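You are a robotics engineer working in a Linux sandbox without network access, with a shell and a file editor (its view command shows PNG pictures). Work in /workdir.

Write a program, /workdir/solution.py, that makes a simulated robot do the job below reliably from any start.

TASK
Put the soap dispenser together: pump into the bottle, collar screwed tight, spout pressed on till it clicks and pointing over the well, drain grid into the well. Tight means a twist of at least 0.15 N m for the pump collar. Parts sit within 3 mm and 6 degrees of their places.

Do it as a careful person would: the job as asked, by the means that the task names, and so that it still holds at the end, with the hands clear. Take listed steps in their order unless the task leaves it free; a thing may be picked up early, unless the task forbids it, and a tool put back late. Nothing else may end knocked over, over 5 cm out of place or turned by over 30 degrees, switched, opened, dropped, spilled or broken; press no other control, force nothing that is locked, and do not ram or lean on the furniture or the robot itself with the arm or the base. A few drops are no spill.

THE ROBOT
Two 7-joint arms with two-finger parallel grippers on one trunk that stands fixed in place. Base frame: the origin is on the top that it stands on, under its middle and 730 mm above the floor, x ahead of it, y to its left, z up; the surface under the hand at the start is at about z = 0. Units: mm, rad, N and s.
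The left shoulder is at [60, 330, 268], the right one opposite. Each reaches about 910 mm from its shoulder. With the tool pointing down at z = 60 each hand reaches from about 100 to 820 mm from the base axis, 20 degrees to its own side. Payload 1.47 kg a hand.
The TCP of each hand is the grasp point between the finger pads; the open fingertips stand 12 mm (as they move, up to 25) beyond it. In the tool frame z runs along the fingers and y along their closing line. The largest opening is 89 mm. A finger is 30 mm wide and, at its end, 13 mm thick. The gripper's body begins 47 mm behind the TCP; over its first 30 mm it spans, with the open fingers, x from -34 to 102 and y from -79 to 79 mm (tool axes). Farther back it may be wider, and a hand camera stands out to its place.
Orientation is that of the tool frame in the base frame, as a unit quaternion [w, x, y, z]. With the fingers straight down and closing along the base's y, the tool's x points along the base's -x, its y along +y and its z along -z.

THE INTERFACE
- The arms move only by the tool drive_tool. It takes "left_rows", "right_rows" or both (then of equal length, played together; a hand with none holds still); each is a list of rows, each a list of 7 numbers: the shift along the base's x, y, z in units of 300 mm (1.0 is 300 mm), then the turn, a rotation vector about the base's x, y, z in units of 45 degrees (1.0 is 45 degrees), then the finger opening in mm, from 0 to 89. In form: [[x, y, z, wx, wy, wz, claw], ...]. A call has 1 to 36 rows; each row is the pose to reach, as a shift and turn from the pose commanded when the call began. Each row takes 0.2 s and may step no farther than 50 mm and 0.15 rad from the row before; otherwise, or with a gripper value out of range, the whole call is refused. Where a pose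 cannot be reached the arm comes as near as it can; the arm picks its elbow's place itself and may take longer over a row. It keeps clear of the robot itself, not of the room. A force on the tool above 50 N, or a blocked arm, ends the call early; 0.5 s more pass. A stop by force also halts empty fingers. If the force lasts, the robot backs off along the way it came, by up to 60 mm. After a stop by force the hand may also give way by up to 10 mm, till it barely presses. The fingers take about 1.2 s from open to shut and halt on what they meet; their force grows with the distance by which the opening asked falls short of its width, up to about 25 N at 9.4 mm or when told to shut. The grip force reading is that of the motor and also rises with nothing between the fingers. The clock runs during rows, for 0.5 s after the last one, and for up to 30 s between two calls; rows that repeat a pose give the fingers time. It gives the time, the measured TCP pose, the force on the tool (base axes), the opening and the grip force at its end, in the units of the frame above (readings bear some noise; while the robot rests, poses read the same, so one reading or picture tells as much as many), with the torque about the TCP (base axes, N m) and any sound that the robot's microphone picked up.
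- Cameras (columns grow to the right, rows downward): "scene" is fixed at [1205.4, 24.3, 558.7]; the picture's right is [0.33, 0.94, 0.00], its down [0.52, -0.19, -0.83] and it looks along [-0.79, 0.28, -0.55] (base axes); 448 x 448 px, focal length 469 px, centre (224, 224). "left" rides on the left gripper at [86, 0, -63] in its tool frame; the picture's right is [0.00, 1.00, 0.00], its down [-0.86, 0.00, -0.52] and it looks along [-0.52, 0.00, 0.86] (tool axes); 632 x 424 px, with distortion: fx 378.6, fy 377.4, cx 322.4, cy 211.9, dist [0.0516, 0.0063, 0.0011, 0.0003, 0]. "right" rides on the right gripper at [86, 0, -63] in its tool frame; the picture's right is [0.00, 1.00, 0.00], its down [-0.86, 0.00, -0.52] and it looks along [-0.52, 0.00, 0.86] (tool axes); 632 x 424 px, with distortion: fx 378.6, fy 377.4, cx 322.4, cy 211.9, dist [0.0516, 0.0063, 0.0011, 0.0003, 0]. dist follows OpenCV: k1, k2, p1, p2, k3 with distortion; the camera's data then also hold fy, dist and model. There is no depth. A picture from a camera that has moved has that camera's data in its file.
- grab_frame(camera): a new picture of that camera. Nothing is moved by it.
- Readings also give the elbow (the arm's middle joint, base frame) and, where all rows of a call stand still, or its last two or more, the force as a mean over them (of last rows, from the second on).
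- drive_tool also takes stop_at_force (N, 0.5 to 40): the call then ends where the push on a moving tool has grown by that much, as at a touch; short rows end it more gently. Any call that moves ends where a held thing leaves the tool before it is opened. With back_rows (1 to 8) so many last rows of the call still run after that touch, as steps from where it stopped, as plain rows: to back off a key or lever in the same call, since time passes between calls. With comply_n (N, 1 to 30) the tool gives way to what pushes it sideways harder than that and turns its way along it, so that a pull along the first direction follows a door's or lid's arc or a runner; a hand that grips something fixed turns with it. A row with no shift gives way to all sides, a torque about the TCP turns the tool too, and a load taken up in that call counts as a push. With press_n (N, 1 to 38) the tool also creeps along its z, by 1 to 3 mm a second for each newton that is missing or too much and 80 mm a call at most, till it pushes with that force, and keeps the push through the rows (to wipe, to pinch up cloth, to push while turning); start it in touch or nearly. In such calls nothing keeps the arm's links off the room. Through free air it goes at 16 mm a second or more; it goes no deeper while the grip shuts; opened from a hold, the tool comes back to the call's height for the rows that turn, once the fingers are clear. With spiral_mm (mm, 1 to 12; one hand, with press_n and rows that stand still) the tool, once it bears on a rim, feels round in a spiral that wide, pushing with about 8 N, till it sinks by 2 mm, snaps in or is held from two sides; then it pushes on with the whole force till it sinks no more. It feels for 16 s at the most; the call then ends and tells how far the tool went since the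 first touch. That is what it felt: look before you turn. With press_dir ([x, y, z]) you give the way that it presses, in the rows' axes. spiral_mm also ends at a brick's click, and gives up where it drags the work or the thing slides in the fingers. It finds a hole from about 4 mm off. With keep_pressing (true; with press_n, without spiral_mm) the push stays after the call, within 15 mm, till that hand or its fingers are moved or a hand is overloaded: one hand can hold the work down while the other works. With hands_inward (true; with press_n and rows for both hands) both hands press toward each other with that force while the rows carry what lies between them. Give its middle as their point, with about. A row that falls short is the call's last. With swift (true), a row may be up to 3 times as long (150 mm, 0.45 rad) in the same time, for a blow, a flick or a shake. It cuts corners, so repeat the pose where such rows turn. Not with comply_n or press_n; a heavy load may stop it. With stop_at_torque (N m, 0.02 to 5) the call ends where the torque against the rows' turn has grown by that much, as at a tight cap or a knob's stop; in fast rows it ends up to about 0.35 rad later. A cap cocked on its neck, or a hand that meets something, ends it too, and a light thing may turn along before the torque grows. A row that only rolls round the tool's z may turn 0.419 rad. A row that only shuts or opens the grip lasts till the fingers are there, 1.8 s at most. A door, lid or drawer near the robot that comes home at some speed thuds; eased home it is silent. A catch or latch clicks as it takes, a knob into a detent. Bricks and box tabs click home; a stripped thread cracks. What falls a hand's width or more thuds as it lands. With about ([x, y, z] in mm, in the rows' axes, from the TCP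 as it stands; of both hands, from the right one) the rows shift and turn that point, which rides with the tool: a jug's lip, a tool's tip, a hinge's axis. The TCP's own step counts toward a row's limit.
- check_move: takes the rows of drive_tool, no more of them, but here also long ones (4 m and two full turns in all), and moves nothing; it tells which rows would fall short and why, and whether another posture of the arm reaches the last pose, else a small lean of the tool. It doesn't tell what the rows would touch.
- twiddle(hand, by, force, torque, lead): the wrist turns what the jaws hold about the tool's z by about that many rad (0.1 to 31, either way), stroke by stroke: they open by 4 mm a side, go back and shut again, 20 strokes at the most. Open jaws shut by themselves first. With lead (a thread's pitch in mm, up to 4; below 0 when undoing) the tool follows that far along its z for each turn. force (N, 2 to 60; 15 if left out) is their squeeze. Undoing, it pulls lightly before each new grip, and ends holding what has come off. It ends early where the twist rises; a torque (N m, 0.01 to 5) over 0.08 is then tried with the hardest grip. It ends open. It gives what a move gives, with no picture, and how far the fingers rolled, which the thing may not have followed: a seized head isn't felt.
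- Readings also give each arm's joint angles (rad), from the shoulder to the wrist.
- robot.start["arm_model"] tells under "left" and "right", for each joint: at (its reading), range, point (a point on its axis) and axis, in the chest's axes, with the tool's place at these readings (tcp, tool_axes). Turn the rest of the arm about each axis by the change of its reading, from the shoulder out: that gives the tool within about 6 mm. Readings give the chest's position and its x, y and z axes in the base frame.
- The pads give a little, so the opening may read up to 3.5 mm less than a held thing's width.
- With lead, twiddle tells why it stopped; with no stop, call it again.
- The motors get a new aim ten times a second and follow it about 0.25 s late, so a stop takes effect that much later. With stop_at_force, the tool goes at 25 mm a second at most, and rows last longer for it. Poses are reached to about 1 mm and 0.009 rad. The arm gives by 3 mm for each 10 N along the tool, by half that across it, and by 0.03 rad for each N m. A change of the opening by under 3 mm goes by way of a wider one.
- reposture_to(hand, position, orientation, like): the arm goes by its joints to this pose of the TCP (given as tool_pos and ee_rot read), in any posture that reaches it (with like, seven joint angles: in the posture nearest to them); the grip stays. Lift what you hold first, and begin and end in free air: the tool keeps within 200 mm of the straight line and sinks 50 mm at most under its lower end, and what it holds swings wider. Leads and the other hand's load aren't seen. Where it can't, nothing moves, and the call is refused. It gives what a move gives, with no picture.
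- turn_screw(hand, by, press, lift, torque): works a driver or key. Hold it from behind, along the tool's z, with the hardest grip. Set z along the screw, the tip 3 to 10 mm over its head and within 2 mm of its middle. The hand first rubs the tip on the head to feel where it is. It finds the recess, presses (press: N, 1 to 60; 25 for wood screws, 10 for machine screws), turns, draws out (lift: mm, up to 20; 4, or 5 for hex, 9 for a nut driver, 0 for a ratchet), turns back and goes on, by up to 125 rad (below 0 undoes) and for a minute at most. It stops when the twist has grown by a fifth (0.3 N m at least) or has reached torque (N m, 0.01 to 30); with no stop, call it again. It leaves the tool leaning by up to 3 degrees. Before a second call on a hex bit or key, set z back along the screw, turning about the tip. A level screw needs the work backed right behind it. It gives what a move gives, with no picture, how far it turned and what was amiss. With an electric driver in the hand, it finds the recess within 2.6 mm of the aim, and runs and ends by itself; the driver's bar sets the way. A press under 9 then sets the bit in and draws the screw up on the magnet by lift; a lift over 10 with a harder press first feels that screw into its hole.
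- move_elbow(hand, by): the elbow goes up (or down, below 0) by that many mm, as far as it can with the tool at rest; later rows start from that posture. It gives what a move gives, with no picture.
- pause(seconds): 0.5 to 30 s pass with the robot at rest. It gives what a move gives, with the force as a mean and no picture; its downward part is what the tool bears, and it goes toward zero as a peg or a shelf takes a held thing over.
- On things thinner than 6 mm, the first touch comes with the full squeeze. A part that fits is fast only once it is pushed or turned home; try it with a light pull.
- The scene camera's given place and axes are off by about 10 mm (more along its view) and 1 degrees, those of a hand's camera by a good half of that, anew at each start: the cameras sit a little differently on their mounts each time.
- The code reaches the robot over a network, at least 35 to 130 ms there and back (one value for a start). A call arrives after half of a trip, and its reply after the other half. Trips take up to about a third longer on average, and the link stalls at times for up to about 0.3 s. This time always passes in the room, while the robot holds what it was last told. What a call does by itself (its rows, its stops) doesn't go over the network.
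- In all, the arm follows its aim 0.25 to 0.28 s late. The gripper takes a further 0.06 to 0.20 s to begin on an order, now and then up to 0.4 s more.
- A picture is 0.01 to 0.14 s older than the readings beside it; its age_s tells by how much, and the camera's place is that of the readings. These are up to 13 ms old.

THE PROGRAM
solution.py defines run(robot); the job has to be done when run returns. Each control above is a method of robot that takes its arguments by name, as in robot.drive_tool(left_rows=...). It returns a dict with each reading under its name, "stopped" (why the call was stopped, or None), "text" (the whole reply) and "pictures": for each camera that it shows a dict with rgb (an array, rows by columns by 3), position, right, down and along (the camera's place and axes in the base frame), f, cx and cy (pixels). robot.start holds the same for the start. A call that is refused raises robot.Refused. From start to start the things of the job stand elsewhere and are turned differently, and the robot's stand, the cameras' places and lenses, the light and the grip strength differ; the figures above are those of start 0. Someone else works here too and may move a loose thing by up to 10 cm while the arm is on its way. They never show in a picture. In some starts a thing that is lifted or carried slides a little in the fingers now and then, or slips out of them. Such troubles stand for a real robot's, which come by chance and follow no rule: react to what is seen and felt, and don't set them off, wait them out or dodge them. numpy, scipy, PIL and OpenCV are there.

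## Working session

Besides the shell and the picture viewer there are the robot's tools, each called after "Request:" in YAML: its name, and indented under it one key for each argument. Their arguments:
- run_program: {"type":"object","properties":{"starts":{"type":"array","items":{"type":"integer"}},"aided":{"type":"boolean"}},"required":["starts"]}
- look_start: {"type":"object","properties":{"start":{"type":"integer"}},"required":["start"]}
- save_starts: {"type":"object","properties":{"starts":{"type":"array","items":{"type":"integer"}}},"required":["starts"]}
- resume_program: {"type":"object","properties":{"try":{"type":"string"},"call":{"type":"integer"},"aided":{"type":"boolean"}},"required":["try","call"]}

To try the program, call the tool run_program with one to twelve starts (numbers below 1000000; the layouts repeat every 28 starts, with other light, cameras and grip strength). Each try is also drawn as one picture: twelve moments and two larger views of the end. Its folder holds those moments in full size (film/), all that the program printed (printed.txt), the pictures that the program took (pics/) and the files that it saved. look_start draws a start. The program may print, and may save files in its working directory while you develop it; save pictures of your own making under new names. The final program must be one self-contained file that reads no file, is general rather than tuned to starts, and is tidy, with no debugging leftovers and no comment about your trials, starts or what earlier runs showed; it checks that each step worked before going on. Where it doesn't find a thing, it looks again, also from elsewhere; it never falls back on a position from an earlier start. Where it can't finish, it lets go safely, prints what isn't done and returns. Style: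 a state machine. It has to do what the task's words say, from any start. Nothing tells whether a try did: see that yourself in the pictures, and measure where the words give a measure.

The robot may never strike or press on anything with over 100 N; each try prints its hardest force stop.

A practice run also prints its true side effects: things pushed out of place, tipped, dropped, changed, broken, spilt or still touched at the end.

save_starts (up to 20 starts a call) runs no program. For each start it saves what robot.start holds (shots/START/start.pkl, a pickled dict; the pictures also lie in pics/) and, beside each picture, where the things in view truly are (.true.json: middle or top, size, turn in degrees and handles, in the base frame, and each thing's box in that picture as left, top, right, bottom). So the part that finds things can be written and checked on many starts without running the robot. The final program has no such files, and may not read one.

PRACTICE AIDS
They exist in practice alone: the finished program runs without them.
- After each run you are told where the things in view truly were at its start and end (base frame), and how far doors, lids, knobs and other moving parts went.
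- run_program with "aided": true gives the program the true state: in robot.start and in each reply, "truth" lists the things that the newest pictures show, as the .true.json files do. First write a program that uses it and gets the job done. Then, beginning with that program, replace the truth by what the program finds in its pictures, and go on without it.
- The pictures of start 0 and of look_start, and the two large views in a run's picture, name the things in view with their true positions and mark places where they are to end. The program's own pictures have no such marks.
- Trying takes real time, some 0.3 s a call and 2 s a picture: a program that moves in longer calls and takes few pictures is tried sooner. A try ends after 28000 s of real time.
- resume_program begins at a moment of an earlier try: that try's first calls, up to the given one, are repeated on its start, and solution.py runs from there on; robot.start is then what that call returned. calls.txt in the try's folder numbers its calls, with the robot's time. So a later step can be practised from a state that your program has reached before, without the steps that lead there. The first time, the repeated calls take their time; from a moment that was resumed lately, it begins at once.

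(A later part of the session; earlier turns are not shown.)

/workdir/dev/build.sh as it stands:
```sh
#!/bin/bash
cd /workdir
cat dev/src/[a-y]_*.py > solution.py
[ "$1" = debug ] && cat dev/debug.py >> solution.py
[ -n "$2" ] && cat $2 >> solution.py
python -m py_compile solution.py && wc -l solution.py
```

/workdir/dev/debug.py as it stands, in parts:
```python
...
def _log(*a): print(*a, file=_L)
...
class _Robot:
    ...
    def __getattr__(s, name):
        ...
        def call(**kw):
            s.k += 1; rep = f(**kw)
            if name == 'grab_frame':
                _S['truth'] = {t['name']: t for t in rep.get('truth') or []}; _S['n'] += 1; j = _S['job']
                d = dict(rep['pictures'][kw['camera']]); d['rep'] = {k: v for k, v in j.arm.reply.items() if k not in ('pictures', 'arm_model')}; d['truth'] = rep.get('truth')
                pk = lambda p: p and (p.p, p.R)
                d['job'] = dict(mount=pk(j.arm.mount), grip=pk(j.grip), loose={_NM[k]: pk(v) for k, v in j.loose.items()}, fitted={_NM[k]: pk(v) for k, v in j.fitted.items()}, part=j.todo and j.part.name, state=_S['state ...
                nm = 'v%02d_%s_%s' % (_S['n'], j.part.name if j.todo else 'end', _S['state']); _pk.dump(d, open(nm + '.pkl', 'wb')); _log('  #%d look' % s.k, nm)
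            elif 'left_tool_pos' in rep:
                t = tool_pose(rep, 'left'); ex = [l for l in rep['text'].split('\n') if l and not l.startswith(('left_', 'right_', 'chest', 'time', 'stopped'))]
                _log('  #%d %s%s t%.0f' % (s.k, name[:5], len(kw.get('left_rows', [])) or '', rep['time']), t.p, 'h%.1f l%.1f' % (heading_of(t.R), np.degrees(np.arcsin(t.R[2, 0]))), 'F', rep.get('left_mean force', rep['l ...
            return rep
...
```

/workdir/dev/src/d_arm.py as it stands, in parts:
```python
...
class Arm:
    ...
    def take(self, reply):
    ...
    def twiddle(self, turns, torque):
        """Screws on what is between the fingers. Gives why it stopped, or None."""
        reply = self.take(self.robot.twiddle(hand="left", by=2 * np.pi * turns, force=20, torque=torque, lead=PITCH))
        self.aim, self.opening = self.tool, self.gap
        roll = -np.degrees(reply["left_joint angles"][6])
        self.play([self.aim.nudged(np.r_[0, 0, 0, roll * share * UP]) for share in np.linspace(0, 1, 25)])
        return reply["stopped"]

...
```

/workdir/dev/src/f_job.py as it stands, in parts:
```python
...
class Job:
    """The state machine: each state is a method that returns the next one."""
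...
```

View /tmp/a.png

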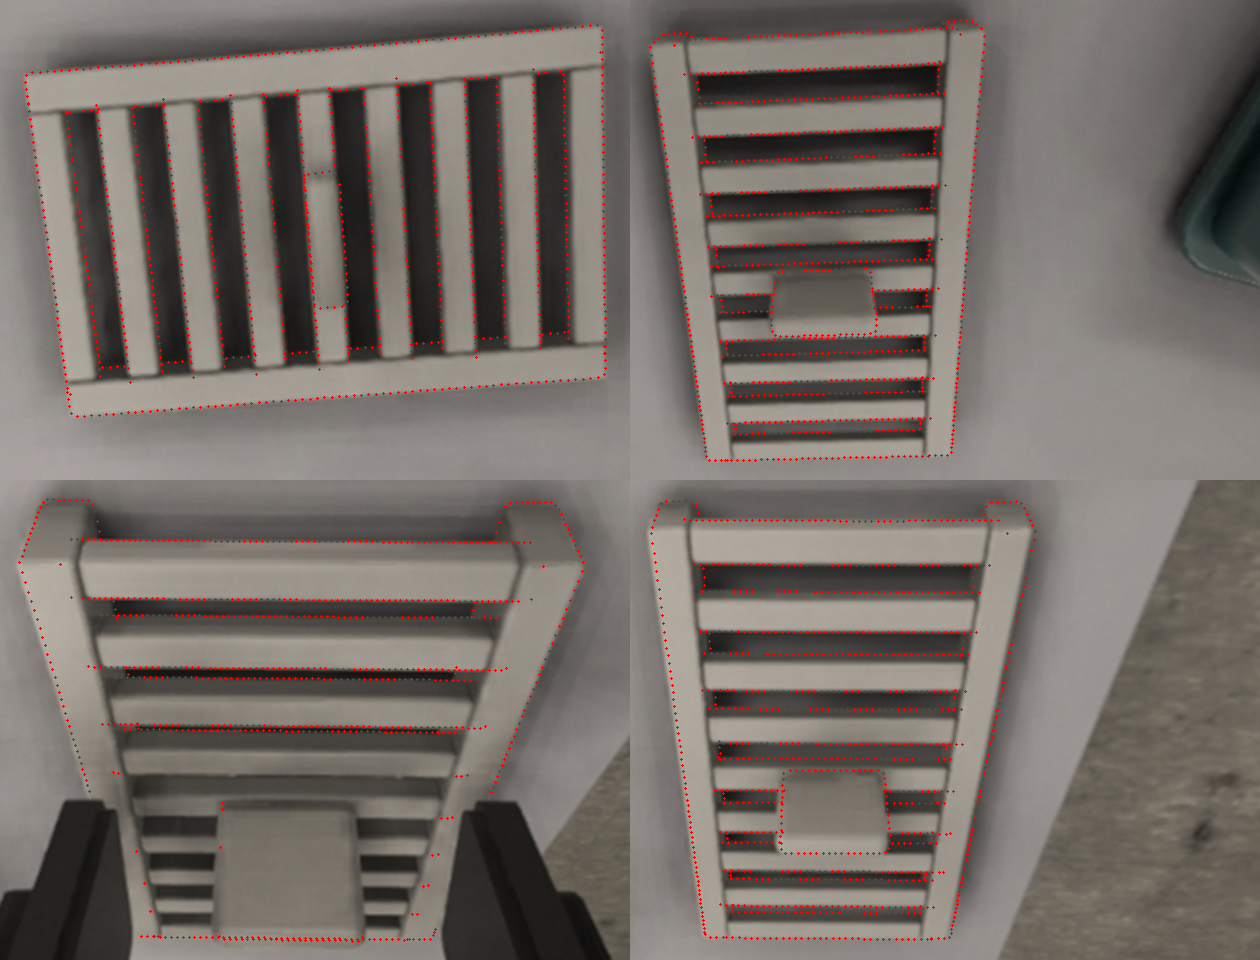

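```bash
cd /workdir; sed -i "s/not l.startswith(('left_', 'right_', 'chest', 'time', 'stopped'))/not l.startswith(('left_', 'right_', 'chest', 'time', 'stopped', 'left joints allow', 'right joints allow'))/" dev/debug.py; for s in 0 1; do sed -n '/== screw/,/== advance collar/p' runs/014_start$s/log.txt | sed "s/'left joints allow[^']*'//; s/J \[[^]]*\]//" | cut -c1-250; done; grep -i -B1 -A3 "twid\|twist" runs/007_start4/printed.txt | cut -c1-250 | head -40
```

```text
== screw collar real 197
  #86 drive9 t156 [595.9 265.3 181.5] h-6.9 l0.4 F [-0.14, -0.33, -0.18] Tz 0.01 gap 53.9 0.0   ["left joints allow a turn about the tool's z of: [3.142, -3.665]"]
  #87 drive8 t158 [594.6 266.6 146. ] h-6.9 l-0.1 F [-0.2, 0.3, -0.2] Tz -0.01 gap 53.9 0.0   ["left joints allow a turn about the tool's z of: [3.142, -3.665]"]
  #88 drive3 t159 [594.9 266.4 135.1] h-6.9 l0.3 F [-0.2, -1.0, -0.2] Tz 0.02 gap 53.9 0.0   ["left joints allow a turn about the tool's z of: [3.142, -3.665]"]
  #89 drive1 t160 [595.4 265.3 130.9] h-6.9 l-0.1 F [0.6, 0.1, 0.1] Tz 0.0 gap 53.9 0.1   ["left joints allow a turn about the tool's z of: [3.142, -3.665]"]
  #90 drive1 t161 [595.9 266.2 129.4] h-6.9 l-0.1 F [0.6, -1.5, 0.6] Tz -0.01 gap 53.9 0.0   ["left joints allow a turn about the tool's z of: [3.142, -3.665]"]
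  #91 drive3 t162 [594.5 266.6 129.1] h-6.9 l-0.1 F [-0.06, 0.3, 0.14] Tz 0.02 gap 53.9 0.0   ["left joints allow a turn about the tool's z of: [3.142, -3.665]"]
  #92 drive3 t163 [594.6 265.8 130.2] h-6.9 l0.1 F [0.29, -0.15, 0.11] Tz -0.01 gap 53.9 0.1   ["left joints allow a turn about the tool's z of: [3.142, -3.665]"]
  #93 drive3 t164 [594.4 266.5 130.2] h-6.4 l0.3 F [0.02, 0.11, -0.17] Tz 0.03 gap 53.9 0.0   ["left joints allow a turn about the tool's z of: [3.142, -3.665]"]
  #94 twidd t231 [595.  266.3 121.4] h-167.0 l0.1 F [0.08, 0.16, -0.22] Tz 0.01 gap 53.2 0.0   ['fingers rolled: 18.5', 'strokes: 7']
  #95 drive25 t236 [594.9 267.1 121.6] h-13.3 l0.2 F [-0.2, -0.5, 0.3] Tz -0.02 gap 53.2 0.0   ["left joints allow a turn about the tool's z of: [3.142, -3.316]"]
  #96 drive9 t239 [595.8 266.8 176.8] h-13.6 l0.2 F [0.08, 0.02, 0.18] Tz 0.0 gap 53.2 0.1   ["left joints allow a turn about the tool's z of: [3.491, -3.316]"]
  #97 look v19_collar_screw
    refresh soap dispenser True credit 0.84 [605.87 323.11   0.  ] yaw 78.9 tilt 0.0  TRUE [606. 323.] z[0.0, 105.0] yaw 79.0 tilt 0
    fitted pump collar 0.8586956521739131 [-57.9   -0.7   94.62] yaw -44.8 tilt 0.6 world [595.44 266.15  94.62]  TRUE [595. 266.] z[94.0, 111.0] yaw -180.0 tilt 0
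  #98 drive4 t240 [595.1 266.9 171.5] h-7.0 l0.2 F [-0.08, 0.08, 0.2] Tz 0.0 gap 53.2 0.1   ["left joints allow a turn about the tool's z of: [3.142, -3.142]"]
  #99 drive8 t242 [594.8 265.7 137.4] h-6.9 l-0.3 F [-1.2, -0.4, -0.2] Tz -0.01 gap 53.2 0.0   ["left joints allow a turn about the tool's z of: [3.665, -3.142]"]
  #100 drive3 t244 [594.  267.1 125.8] h-6.4 l0.1 F [0.2, 1.1, -0.1] Tz -0.05 gap 53.2 0.1   ["left joints allow a turn about the tool's z of: [3.665, -3.665]"]
  #101 drive1 t244 [595.  266.5 121.5] h-7.0 l0.1 F [0.2, 0.3, 0.4] Tz -0.02 gap 53.2 0.0   ["left joints allow a turn about the tool's z of: [3.665, -3.665]"]
  #102 twidd t259 [594.8 266.5 121.7] h16.1 l0.1 F [0.07, 0.24, 0.06] Tz 0.0 gap 53.2 0.1  the twist at the wrist rose to the torque asked for ['fingers rolled: 0.524', 'strokes: 2']
  #103 drive25 t264 [594.9 266.5 122. ] h-6.3 l0.2 F [-0.1, -0.2, 0.3] Tz -0.05 gap 53.2 0.1   ["left joints allow a turn about the tool's z of: [3.665, -3.665]"]
  #104 drive3 t266 [594.8 266.4 121.3] h-6.3 l0.1 F [-0.35, 0.26, 0.61] Tz -0.01 gap 35.5 24.5   ["left joints allow a turn about the tool's z of: [3.665, -3.665]"]
  #105 drive2 t267 [594.9 266.4 121.3] h-7.5 l-0.0 F [-2.2, 1.0, 0.5] Tz 0.2 gap 35.5 24.6   ["left joints allow a turn about the tool's z of: [3.665, -3.665]"]
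  #106 drive2 t268 [595.1 266.3 121.3] h-8.7 l-0.0 F [-0.5, 0.8, -0.8] Tz 0.08 gap 35.4 25.0   ["left joints allow a turn about the tool's z of: [3.665, -3.665]"]
  #107 drive2 t269 [595.3 266.3 121.3] h-10.3 l-0.1 F [-1.9, 0.2, 1.6] Tz 0.06 gap 35.4 24.9   ["left joints allow a turn about the tool's z of: [3.142, -3.665]"]
  #108 drive2 t270 [595.5 266.  121.1] h-11.8 l-0.1 F [-0.4, 0.9, 1.2] Tz 0.19 gap 35.4 24.7   ["left joints allow a turn about the tool's z of: [3.142, -3.316]"]
  #109 drive2 t271 [595.7 265.9 121.1] h-13.0 l-0.0 F [0.2, -0.5, 3.1] Tz 0.22 gap 34.9 24.5   ["left joints allow a turn about the tool's z of: [3.491, -3.316]"]
  #110 drive2 t272 [595.8 265.9 121.1] h-14.5 l-0.0 F [-0.9, 2.0, 4.4] Tz 0.41 gap 34.9 24.8   ["left joints allow a turn about the tool's z of: [3.491, -3.84]"]
  #111 drive2 t273 [595.9 265.9 121. ] h-16.0 l0.0 F [-2.3, -0.5, 6.3] Tz 0.31 gap 34.9 24.6   ["left joints allow a turn about the tool's z of: [3.491, -3.84]"]
  #112 drive2 t274 [595.9 265.8 121. ] h-17.2 l0.2 F [-0.8, -0.3, 5.1] Tz 0.45 gap 34.9 24.2   ["left joints allow a turn about the tool's z of: [3.491, -3.84]"]
  #113 drive3 t276 [595.1 266.3 119.1] h-17.9 l0.2 F [0.2, -0.24, 0.66] Tz 0.03 gap 54.2 0.0   ["left joints allow a turn about the tool's z of: [3.491, -3.84]"]
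  #114 drive9 t278 [595.6 265.9 174. ] h-17.9 l0.2 F [0.12, -0.08, 0.27] Tz -0.02 gap 54.2 0.1   ["left joints allow a turn about the tool's z of: [2.967, -3.316]"]
  #115 look v20_collar_screw
    refresh soap dispenser True credit 0.82 [606.25 323.33   0.  ] yaw 77.9 tilt 0.0  TRUE [607. 323.] z[0.0, 105.0] yaw 78.0 tilt 0
    fitted pump collar 0.8913043478260869 [-57.94  -0.69  94.45] yaw -44.8 tilt 0.7 world [594.77 266.54  94.45]  TRUE [595. 266.] z[94.0, 111.0] yaw 149.0 tilt 0
== advance collar real 372
== screw collar real 196
  #85 drive3 t153 [619.7 278.  181. ] h-5.2 l0.0 F [0.28, 0.01, -0.13] Tz -0.02 gap 54.2 0.2   ["left joints allow a turn about the tool's z of: [3.142, -3.665]"]
  #86 drive8 t155 [619.3 277.8 145.8] h-5.2 l0.0 F [0.1, 0.1, -0.6] Tz -0.01 gap 54.2 0.0   ["left joints allow a turn about the tool's z of: [3.142, -3.665]"]
  #87 drive3 t156 [622.1 277.5 135.8] h-5.7 l0.0 F [0.6, -0.5, 0.9] Tz -0.02 gap 54.2 0.0   ["left joints allow a turn about the tool's z of: [3.142, -3.665]"]
  #88 drive2 t157 [620.  277.9 130.5] h-5.2 l0.0 F [-0.3, -0.9, -0.1] Tz 0.02 gap 54.2 0.2   ["left joints allow a turn about the tool's z of: [3.142, -3.665]"]
  #89 twidd t222 [620.7 278.  121.7] h-165.5 l-0.6 F [0.17, 0.21, 0.02] Tz 0.0 gap 52.2 0.2   ['fingers rolled: 18.5', 'strokes: 7']
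  #90 drive25 t228 [620.5 278.4 122.6] h-14.6 l-0.4 F [0.5, -0.1, 0.0] Tz 0.0 gap 52.2 0.0   ["left joints allow a turn about the tool's z of: [3.491, -3.84]"]
  #91 drive9 t230 [620.7 277.7 176.8] h-14.8 l-0.4 F [-0.03, 0.05, 0.42] Tz -0.02 gap 52.2 0.0   ["left joints allow a turn about the tool's z of: [3.491, -3.316]"]
  #92 look v19_collar_screw
    refresh soap dispenser True credit 0.99 [611.98 335.16   0.  ] yaw 98.2 tilt 0.0  TRUE [612. 336.] z[0.0, 105.0] yaw 98.0 tilt 0
    fitted pump collar 0.8817204301075269 [-57.95  -0.75  95.14] yaw -74.9 tilt 0.4 world [620.96 277.9   95.14]  TRUE [621. 278.] z[94.0, 111.0] yaw 119.0 tilt 0
  #93 drive4 t232 [620.3 277.4 173. ] h-5.4 l0.3 F [-0.15, 0.08, -0.03] Tz -0.02 gap 54.1 0.0   ["left joints allow a turn about the tool's z of: [3.142, -3.665]"]
  #94 drive8 t234 [619.8 277.7 136.1] h-5.4 l-0.2 F [0.4, 0.4, -0.4] Tz 0.01 gap 54.1 0.1   ["left joints allow a turn about the tool's z of: [3.665, -3.665]"]
  #95 drive2 t235 [621.6 277.9 126.5] h-5.4 l-0.2 F [-0.7, 0.7, -0.1] Tz 0.0 gap 54.1 0.0   ["left joints allow a turn about the tool's z of: [3.665, -3.665]"]
  #96 drive1 t236 [620.2 277.9 122.5] h-5.4 l0.3 F [0.0, -0.7, 0.2] Tz -0.01 gap 54.1 0.1   ["left joints allow a turn about the tool's z of: [3.665, -3.665]"]
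  #97 drive3 t237 [620.3 278.  121.3] h-5.4 l-0.2 F [-0.17, -0.08, 0.2] Tz 0.03 gap 54.1 0.1   ["left joints allow a turn about the tool's z of: [3.665, -3.665]"]
  #98 drive3 t238 [619.5 277.2 122. ] h-5.4 l0.2 F [0.07, 0.07, -0.11] Tz -0.01 gap 54.1 0.1   ["left joints allow a turn about the tool's z of: [3.665, -3.665]"]
  #99 drive3 t239 [620.  278.  121.8] h-5.4 l0.3 F [-0.06, 0.35, -0.25] Tz -0.01 gap 54.1 0.1   ["left joints allow a turn about the tool's z of: [3.665, -3.665]"]
  #100 twidd t254 [619.9 278.  121.6] h13.3 l-0.3 F [0.12, 0.09, 0.23] Tz 0.03 gap 54.1 0.0  the twist at the wrist rose to the torque asked for ['fingers rolled: 0.524', 'strokes: 2']
  #101 drive25 t259 [619.8 277.9 121.6] h-4.0 l-0.3 F [0.0, 0.9, 0.1] Tz 0.01 gap 54.1 0.0   ["left joints allow a turn about the tool's z of: [3.665, -3.665]"]
  #102 drive3 t261 [620.1 278.1 121.6] h-4.1 l-0.3 F [-0.05, -0.65, 0.05] Tz 0.04 gap 36.0 27.9   ["left joints allow a turn about the tool's z of: [3.665, -3.665]"]
  #103 drive2 t262 [619.6 278.2 121.6] h-5.3 l-0.2 F [1.6, -2.6, -0.4] Tz 0.18 gap 36.0 28.0   ["left joints allow a turn about the tool's z of: [3.665, -3.665]"]
  #104 drive2 t263 [619.8 278.2 121.6] h-6.5 l-0.1 F [0.1, -0.8, 2.9] Tz 0.22 gap 35.6 27.7   ["left joints allow a turn about the tool's z of: [3.665, -3.665]"]
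  #105 drive2 t264 [620.  278.2 121.5] h-8.1 l-0.1 F [0.9, -1.3, 3.2] Tz 0.18 gap 35.6 28.5   ["left joints allow a turn about the tool's z of: [3.665, -3.665]"]
  #106 drive2 t265 [620.1 278.2 121.5] h-9.8 l-0.1 F [-0.8, -1.0, 3.0] Tz 0.13 gap 35.6 28.2   ["left joints allow a turn about the tool's z of: [3.491, -3.665]"]
  #107 drive2 t266 [620.4 278.2 121.4] h-11.2 l-0.4 F [-0.9, -0.4, 2.5] Tz 0.11 gap 35.6 27.8   ["left joints allow a turn about the tool's z of: [3.491, -3.665]"]
  #108 drive2 t267 [620.8 278.1 121.6] h-12.9 l-0.3 F [0.4, -0.6, 3.8] Tz -0.01 gap 35.1 27.9   ["left joints allow a turn about the tool's z of: [3.491, -3.84]"]
  #109 drive2 t268 [620.3 278.2 121.5] h-14.5 l-0.1 F [0.6, -0.5, 2.8] Tz -0.02 gap 35.1 28.0   ["left joints allow a turn about the tool's z of: [3.491, -3.84]"]
  #110 drive2 t269 [620.4 278.2 121.5] h-15.7 l0.0 F [1.0, 0.0, 3.4] Tz 0.22 gap 34.7 27.4   ["left joints allow a turn about the tool's z of: [3.491, -3.84]"]
  #111 drive3 t270 [619.7 277.9 118.9] h-15.9 l-0.3 F [0.14, -0.09, 0.68] Tz -0.02 gap 54.2 0.1   ["left joints allow a turn about the tool's z of: [3.491, -3.84]"]
  #112 drive9 t273 [619.9 277.2 174.7] h-15.9 l-0.3 F [-0.05, -0.23, 0.1] Tz -0.02 gap 54.2 0.0   ["left joints allow a turn about the tool's z of: [2.967, -3.84]"]
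  #113 look v20_collar_screw
    refresh soap dispenser True credit 0.99 [611.83 335.19   0.  ] yaw 98.0 tilt 0.0  TRUE [612. 335.] z[0.0, 105.0] yaw 98.0 tilt 0
    fitted pump collar 0.9010989010989011 [-57.97  -0.65  94.71] yaw -74.9 tilt 0.6 world [620.55 277.88  94.71]  TRUE [621. 278.] z[94.0, 111.0] yaw 88.0 tilt 0
== advance collar real 367
   TRUE soap pump {'centre': [591.0, 273.0, 82.0], 'yaw': 80.0, 'tilt': 0, 'foot_top_z': [15.0, 148.0]}
twiddle t 109.4 p [590.6 272.9 126.2] err [-0.7  0.2 -3. ] ang 179.31 F [-0.7, -0.1, -0.1] T [-0.02, 0.0, 0.0] gap 54.2 0.0 J [-0.52  0.41  0.7   1.92 -0.33  0.92 -2.8 ]  ['fingers rolled: 6.283', 'strokes: 3']
   TRUE pump collar {'centre': [591.0, 273.0, 109.0], 'yaw': 123.0, 'tilt': 0, 'foot_top_z': [100.0, 117.0]}
   TRUE soap pump {'centre': [591.0, 273.0, 82.0], 'yaw': 80.0, 'tilt': 0, 'foot_top_z': [15.0, 148.0]}
   TRUE soap dispenser {'centre': [605.0, 329.0, 53.0], 'yaw': 76.0, 'tilt': 0, 'foot_top_z': [0.0, 105.0]}
--
strokes: 3 dict_keys(['stopped', 'text', 'time', 'left_tool_pos', 'left_ee_rot', 'left_contact_force', 'left_mean force', 'left_ft_torque', 'left_finger_gap', 'left_gripper_force', 'left_joint angles', 'left_elbow', 'right_tool_pos', 'right_ee_rot', 
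twiddle t 138.6 p [591.  273.  123.2] err [-0.3  0.3 -6. ] ang 178.85 F [0.7, -0.2, 0.3] T [0.03, 0.02, -0.01] gap 54.2 0.1 J [-0.5   0.41  0.67  1.93 -0.32  0.91 -2.8 ]  ['fingers rolled: 6.283', 'strokes: 3']
   TRUE pump collar {'centre': [591.0, 273.0, 106.0], 'yaw': 124.0, 'tilt': 0, 'foot_top_z': [97.0, 114.0]}
   TRUE soap pump {'centre': [591.0, 273.0, 82.0], 'yaw': 80.0, 'tilt': 0, 'foot_top_z': [15.0, 148.0]}
   TRUE soap dispenser {'centre': [605.0, 329.0, 53.0], 'yaw': 76.0, 'tilt': 0, 'foot_top_z': [0.0, 105.0]}
twiddle t 167.9 p [590.8 272.9 119.8] err [-0.5  0.2 -9.4] ang 178.85 F [0.1, -0.2, 0.0] T [-0.01, -0.01, 0.02] gap 54.2 0.1 J [-0.49  0.41  0.65  1.93 -0.31  0.9  -2.81]  ['fingers rolled: 6.283', 'strokes: 3']
   TRUE pump collar {'centre': [591.0, 273.0, 103.0], 'yaw': 124.0, 'tilt': 0, 'foot_top_z': [94.0, 111.0]}
   TRUE soap pump {'centre': [591.0, 273.0, 82.0], 'yaw': 80.0, 'tilt': 0, 'foot_top_z': [15.0, 148.0]}
   TRUE soap dispenser {'centre': [605.0, 329.0, 53.0], 'yaw': 76.0, 'tilt': 0, 'foot_top_z': [0.0, 105.0]}
twiddle t 190.4 p [590.6 272.9 119.6] err [-0.7  0.2 -9.6] ang 20.98 F [-0.7, 0.7, 0.0] T [0.01, -0.02, -0.01] gap 54.2 0.0 J [-0.08  0.34  0.2   1.94 -0.09  0.87 -0.2 ] the twist at the wrist rose to the torque asked for ['fingers rolled: 0.314', 's
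   TRUE pump collar {'centre': [591.0, 273.0, 102.0], 'yaw': 113.0, 'tilt': 0, 'foot_top_z': [94.0, 111.0]}
   TRUE soap pump {'centre': [591.0, 273.0, 81.0], 'yaw': 80.0, 'tilt': 0, 'foot_top_z': [15.0, 148.0]}
   TRUE soap dispenser {'centre': [605.0, 329.0, 53.0], 'yaw': 76.0, 'tilt': 0, 'foot_top_z': [0.0, 105.0]}
```

```bash
cd /workdir; cat > dev/x1.py <<'EOF'
def run(robot):
    _S['t0'] = _tm.time(); _S['job'] = j = Job(_Robot(robot)); arm = j.arm; r = arm.robot
    def tr(tag):
        r.grab_frame(camera='left'); T = _S['truth']
        _log(tag, [(k[-6:], T[k]['yaw'], T[k]['foot_top_z'][0], T[k]['centre'][:2]) for k in ('pump collar', 'soap pump', 'soap dispenser') if k in T])
    tr('after first')
    for tq in (0.25, 0.25, 0.35, 0.5, 0.8, 1.2):
        rep = arm.take(r.twiddle(hand='left', by=1.0, force=20, torque=tq, lead=3.0)); arm.aim = arm.tool
        _log(rep['text'][-300:] if tq == 0.25 else ''); tr('tq %.2f' % tq)
EOF
dev/build.sh debug dev/x1.py; sed -n 98,103p runs/014_start1/calls.txt | cut -c1-150
```

```text
1125 solution.py
98 238.1 s drive_tool
99 239.3 s drive_tool
100 253.6 s twiddle
101 259.1 s drive_tool
102 260.9 s drive_tool
103 261.9 s drive_tool
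```

Request:
resume_program:
  try: "014_start1"
  call: 101
  aided: true

```text
start 1: the program ran to its end; ended at 318 s after 13 calls; force stops 0; side effects: sd grid on the floor; picture: runs/015_start1/film.png
truly, at the start (base frame, mm): soap dispenser middle [613.0, 336.0, 53.0], turned 98.0 degrees; soap pump middle [653.0, 99.0, 73.0], turned 83.0 degrees; drain grid middle [732.0, 372.0, 17.0], turned 88.0 degrees; pump collar middle [608.0, -42.0, 9.0], turned 76.0 degrees; pump spout middle [724.0, 179.0, 12.0], turned 86.0 degrees; egg middle [418.0, 317.0, 26.0], turned 77.0 degrees; tea towel middle [452.0, -20.0, 3.0]; egg middle [418.0, 267.0, 26.0], turned 77.0 degrees; side plate middle [420.0, 300.0, 10.0], turned 90.0 degrees; pump holder middle [653.0, 99.0, 48.0], turned 83.0 degrees; measuring jug middle [200.0, -20.0, 73.0], turned -120.0 degrees; spray bottle trigger middle [502.0, -342.0, 225.0], turned to -0.0 degrees (shut 0.0, open 20.0); spray bottle middle [470.0, -360.0, 135.0], turned -150.0 degrees
truly, at the end (base frame, mm): soap dispenser middle [684.0, 304.0, 53.0], turned 16.0 degrees; soap pump middle [628.0, 288.0, 81.0], turned 15.0 degrees; pump collar middle [629.0, 288.0, 102.0], turned 2.0 degrees; pump spout middle [724.0, 179.0, 12.0], turned 86.0 degrees; pump holder middle [653.0, 99.0, 48.0], turned 83.0 degrees; egg middle [418.0, 267.0, 26.0], turned 77.0 degrees; egg middle [418.0, 317.0, 26.0], turned 77.0 degrees; side plate middle [420.0, 300.0, 10.0], turned 90.0 degrees; spray bottle trigger middle [502.0, -342.0, 225.0], turned to -0.0 degrees (shut 0.0, open 20.0); spray bottle middle [470.0, -360.0, 135.0], turned -150.0 degrees; tea towel middle [452.0, -20.0, 3.0]; kitchen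 scale middle [240.0, -280.0, 9.0], turned -90.0 degrees; measuring jug middle [200.0, -20.0, 73.0], turned -120.0 degrees
truly, parts that move: spray bottle trigger turns from 0 (shut) to 20 (open) degrees: -0 at the start, -0 to -0 on the way, -0 at the end
```

```bash
cd /workdir; cat runs/015_start1/log.txt | sed "s/J \[[^]]*\]//" | cut -c1-250
```

```text
  #1 look v01_pump_
after first [('collar', 87.0, 94.0, [621.0, 278.0]), ('p pump', 96.0, 15.0, [621.0, 278.0]), ('penser', 96.0, 0.0, [615.0, 336.0])]
  #2 twidd t271 [620.5 278.9 121.7] h-17.8 l-0.2 F [0.0, 0.2, 0.11] Tz 0.02 gap 53.9 0.0  the twist at the wrist rose to the torque asked for ['fingers rolled: 0.017', 'strokes: 2']
ight_joint angles: [0.291, -0.436, 0.009, 1.911, 0.003, 1.667, -2.841]
right_elbow: [-12.4, -350.4, 555.8]
chest position: [-0.0, -0.2, 268.1]
chest axes: [[1.0, 0.0, 0.0], [0.0, 1.0, 0.0], [0.0, 0.0, 1.0]]
fingers rolled: 0.017
strokes: 2
stopped: the twist at the wrist rose to the torque asked for
  #3 look v02_pump_
tq 0.25 [('collar', 87.0, 94.0, [621.0, 279.0]), ('p pump', 96.0, 15.0, [621.0, 278.0]), ('penser', 96.0, 0.0, [615.0, 336.0])]
  #4 twidd t284 [620.5 279.  121.7] h-18.8 l-0.2 F [-0.04, 0.11, -0.02] Tz -0.02 gap 51.8 0.0  the twist at the wrist rose to the torque asked for ['fingers rolled: 0.0', 'strokes: 2']

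right_joint angles: [0.291, -0.436, 0.009, 1.911, 0.003, 1.667, -2.841]
right_elbow: [-12.4, -350.4, 555.8]
chest position: [-0.0, -0.2, 268.1]
chest axes: [[1.0, 0.0, 0.0], [0.0, 1.0, 0.0], [0.0, 0.0, 1.0]]
fingers rolled: 0.0
strokes: 2
stopped: the twist at the wrist rose to the torque asked for
  #5 look v03_pump_
tq 0.25 [('collar', 86.0, 94.0, [621.0, 279.0]), ('p pump', 95.0, 15.0, [620.0, 278.0]), ('penser', 96.0, 0.0, [615.0, 336.0])]
  #6 twidd t296 [621.  279.  121.5] h-21.8 l-0.2 F [0.06, 0.12, -0.11] Tz 0.0 gap 51.8 0.1  the twist at the wrist rose to the torque asked for ['fingers rolled: 0.017', 'strokes: 2']

  #7 look v04_pump_
tq 0.35 [('collar', 83.0, 94.0, [620.0, 279.0]), ('p pump', 93.0, 15.0, [620.0, 279.0]), ('penser', 94.0, 0.0, [616.0, 337.0])]
  #8 twidd t304 [618.1 280.2 121.6] h-78.7 l-0.0 F [-0.14, 0.1, -0.17] Tz 0.01 gap 51.8 0.1   ['fingers rolled: 0.995', 'strokes: 1']

  #9 look v05_pump_
tq 0.50 [('collar', 59.0, 94.0, [616.0, 285.0]), ('p pump', 71.0, 15.0, [616.0, 285.0]), ('penser', 72.0, 0.0, [635.0, 340.0])]
  #10 twidd t312 [614.5 282.7 121.8] h-136.4 l0.0 F [-0.04, 0.17, -0.36] Tz -0.02 gap 51.8 0.1   ['fingers rolled: 0.995', 'strokes: 1']

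  #11 look v06_pump_
tq 0.80 [('collar', 31.0, 94.0, [620.0, 289.0]), ('p pump', 44.0, 15.0, [620.0, 290.0]), ('penser', 44.0, 0.0, [662.0, 330.0])]
  #12 twidd t318 [617.2 286.7 122.5] h166.4 l0.1 F [-0.34, 0.81, 0.02] Tz -0.01 gap 53.4 0.1   ['heard: thud, thud, thud', 'fingers rolled: 0.995', 'strokes: 1']

  #13 look v07_pump_
tq 1.20 [('collar', 2.0, 94.0, [629.0, 288.0]), ('p pump', 15.0, 15.0, [628.0, 288.0]), ('penser', 16.0, 0.0, [684.0, 304.0])]
```

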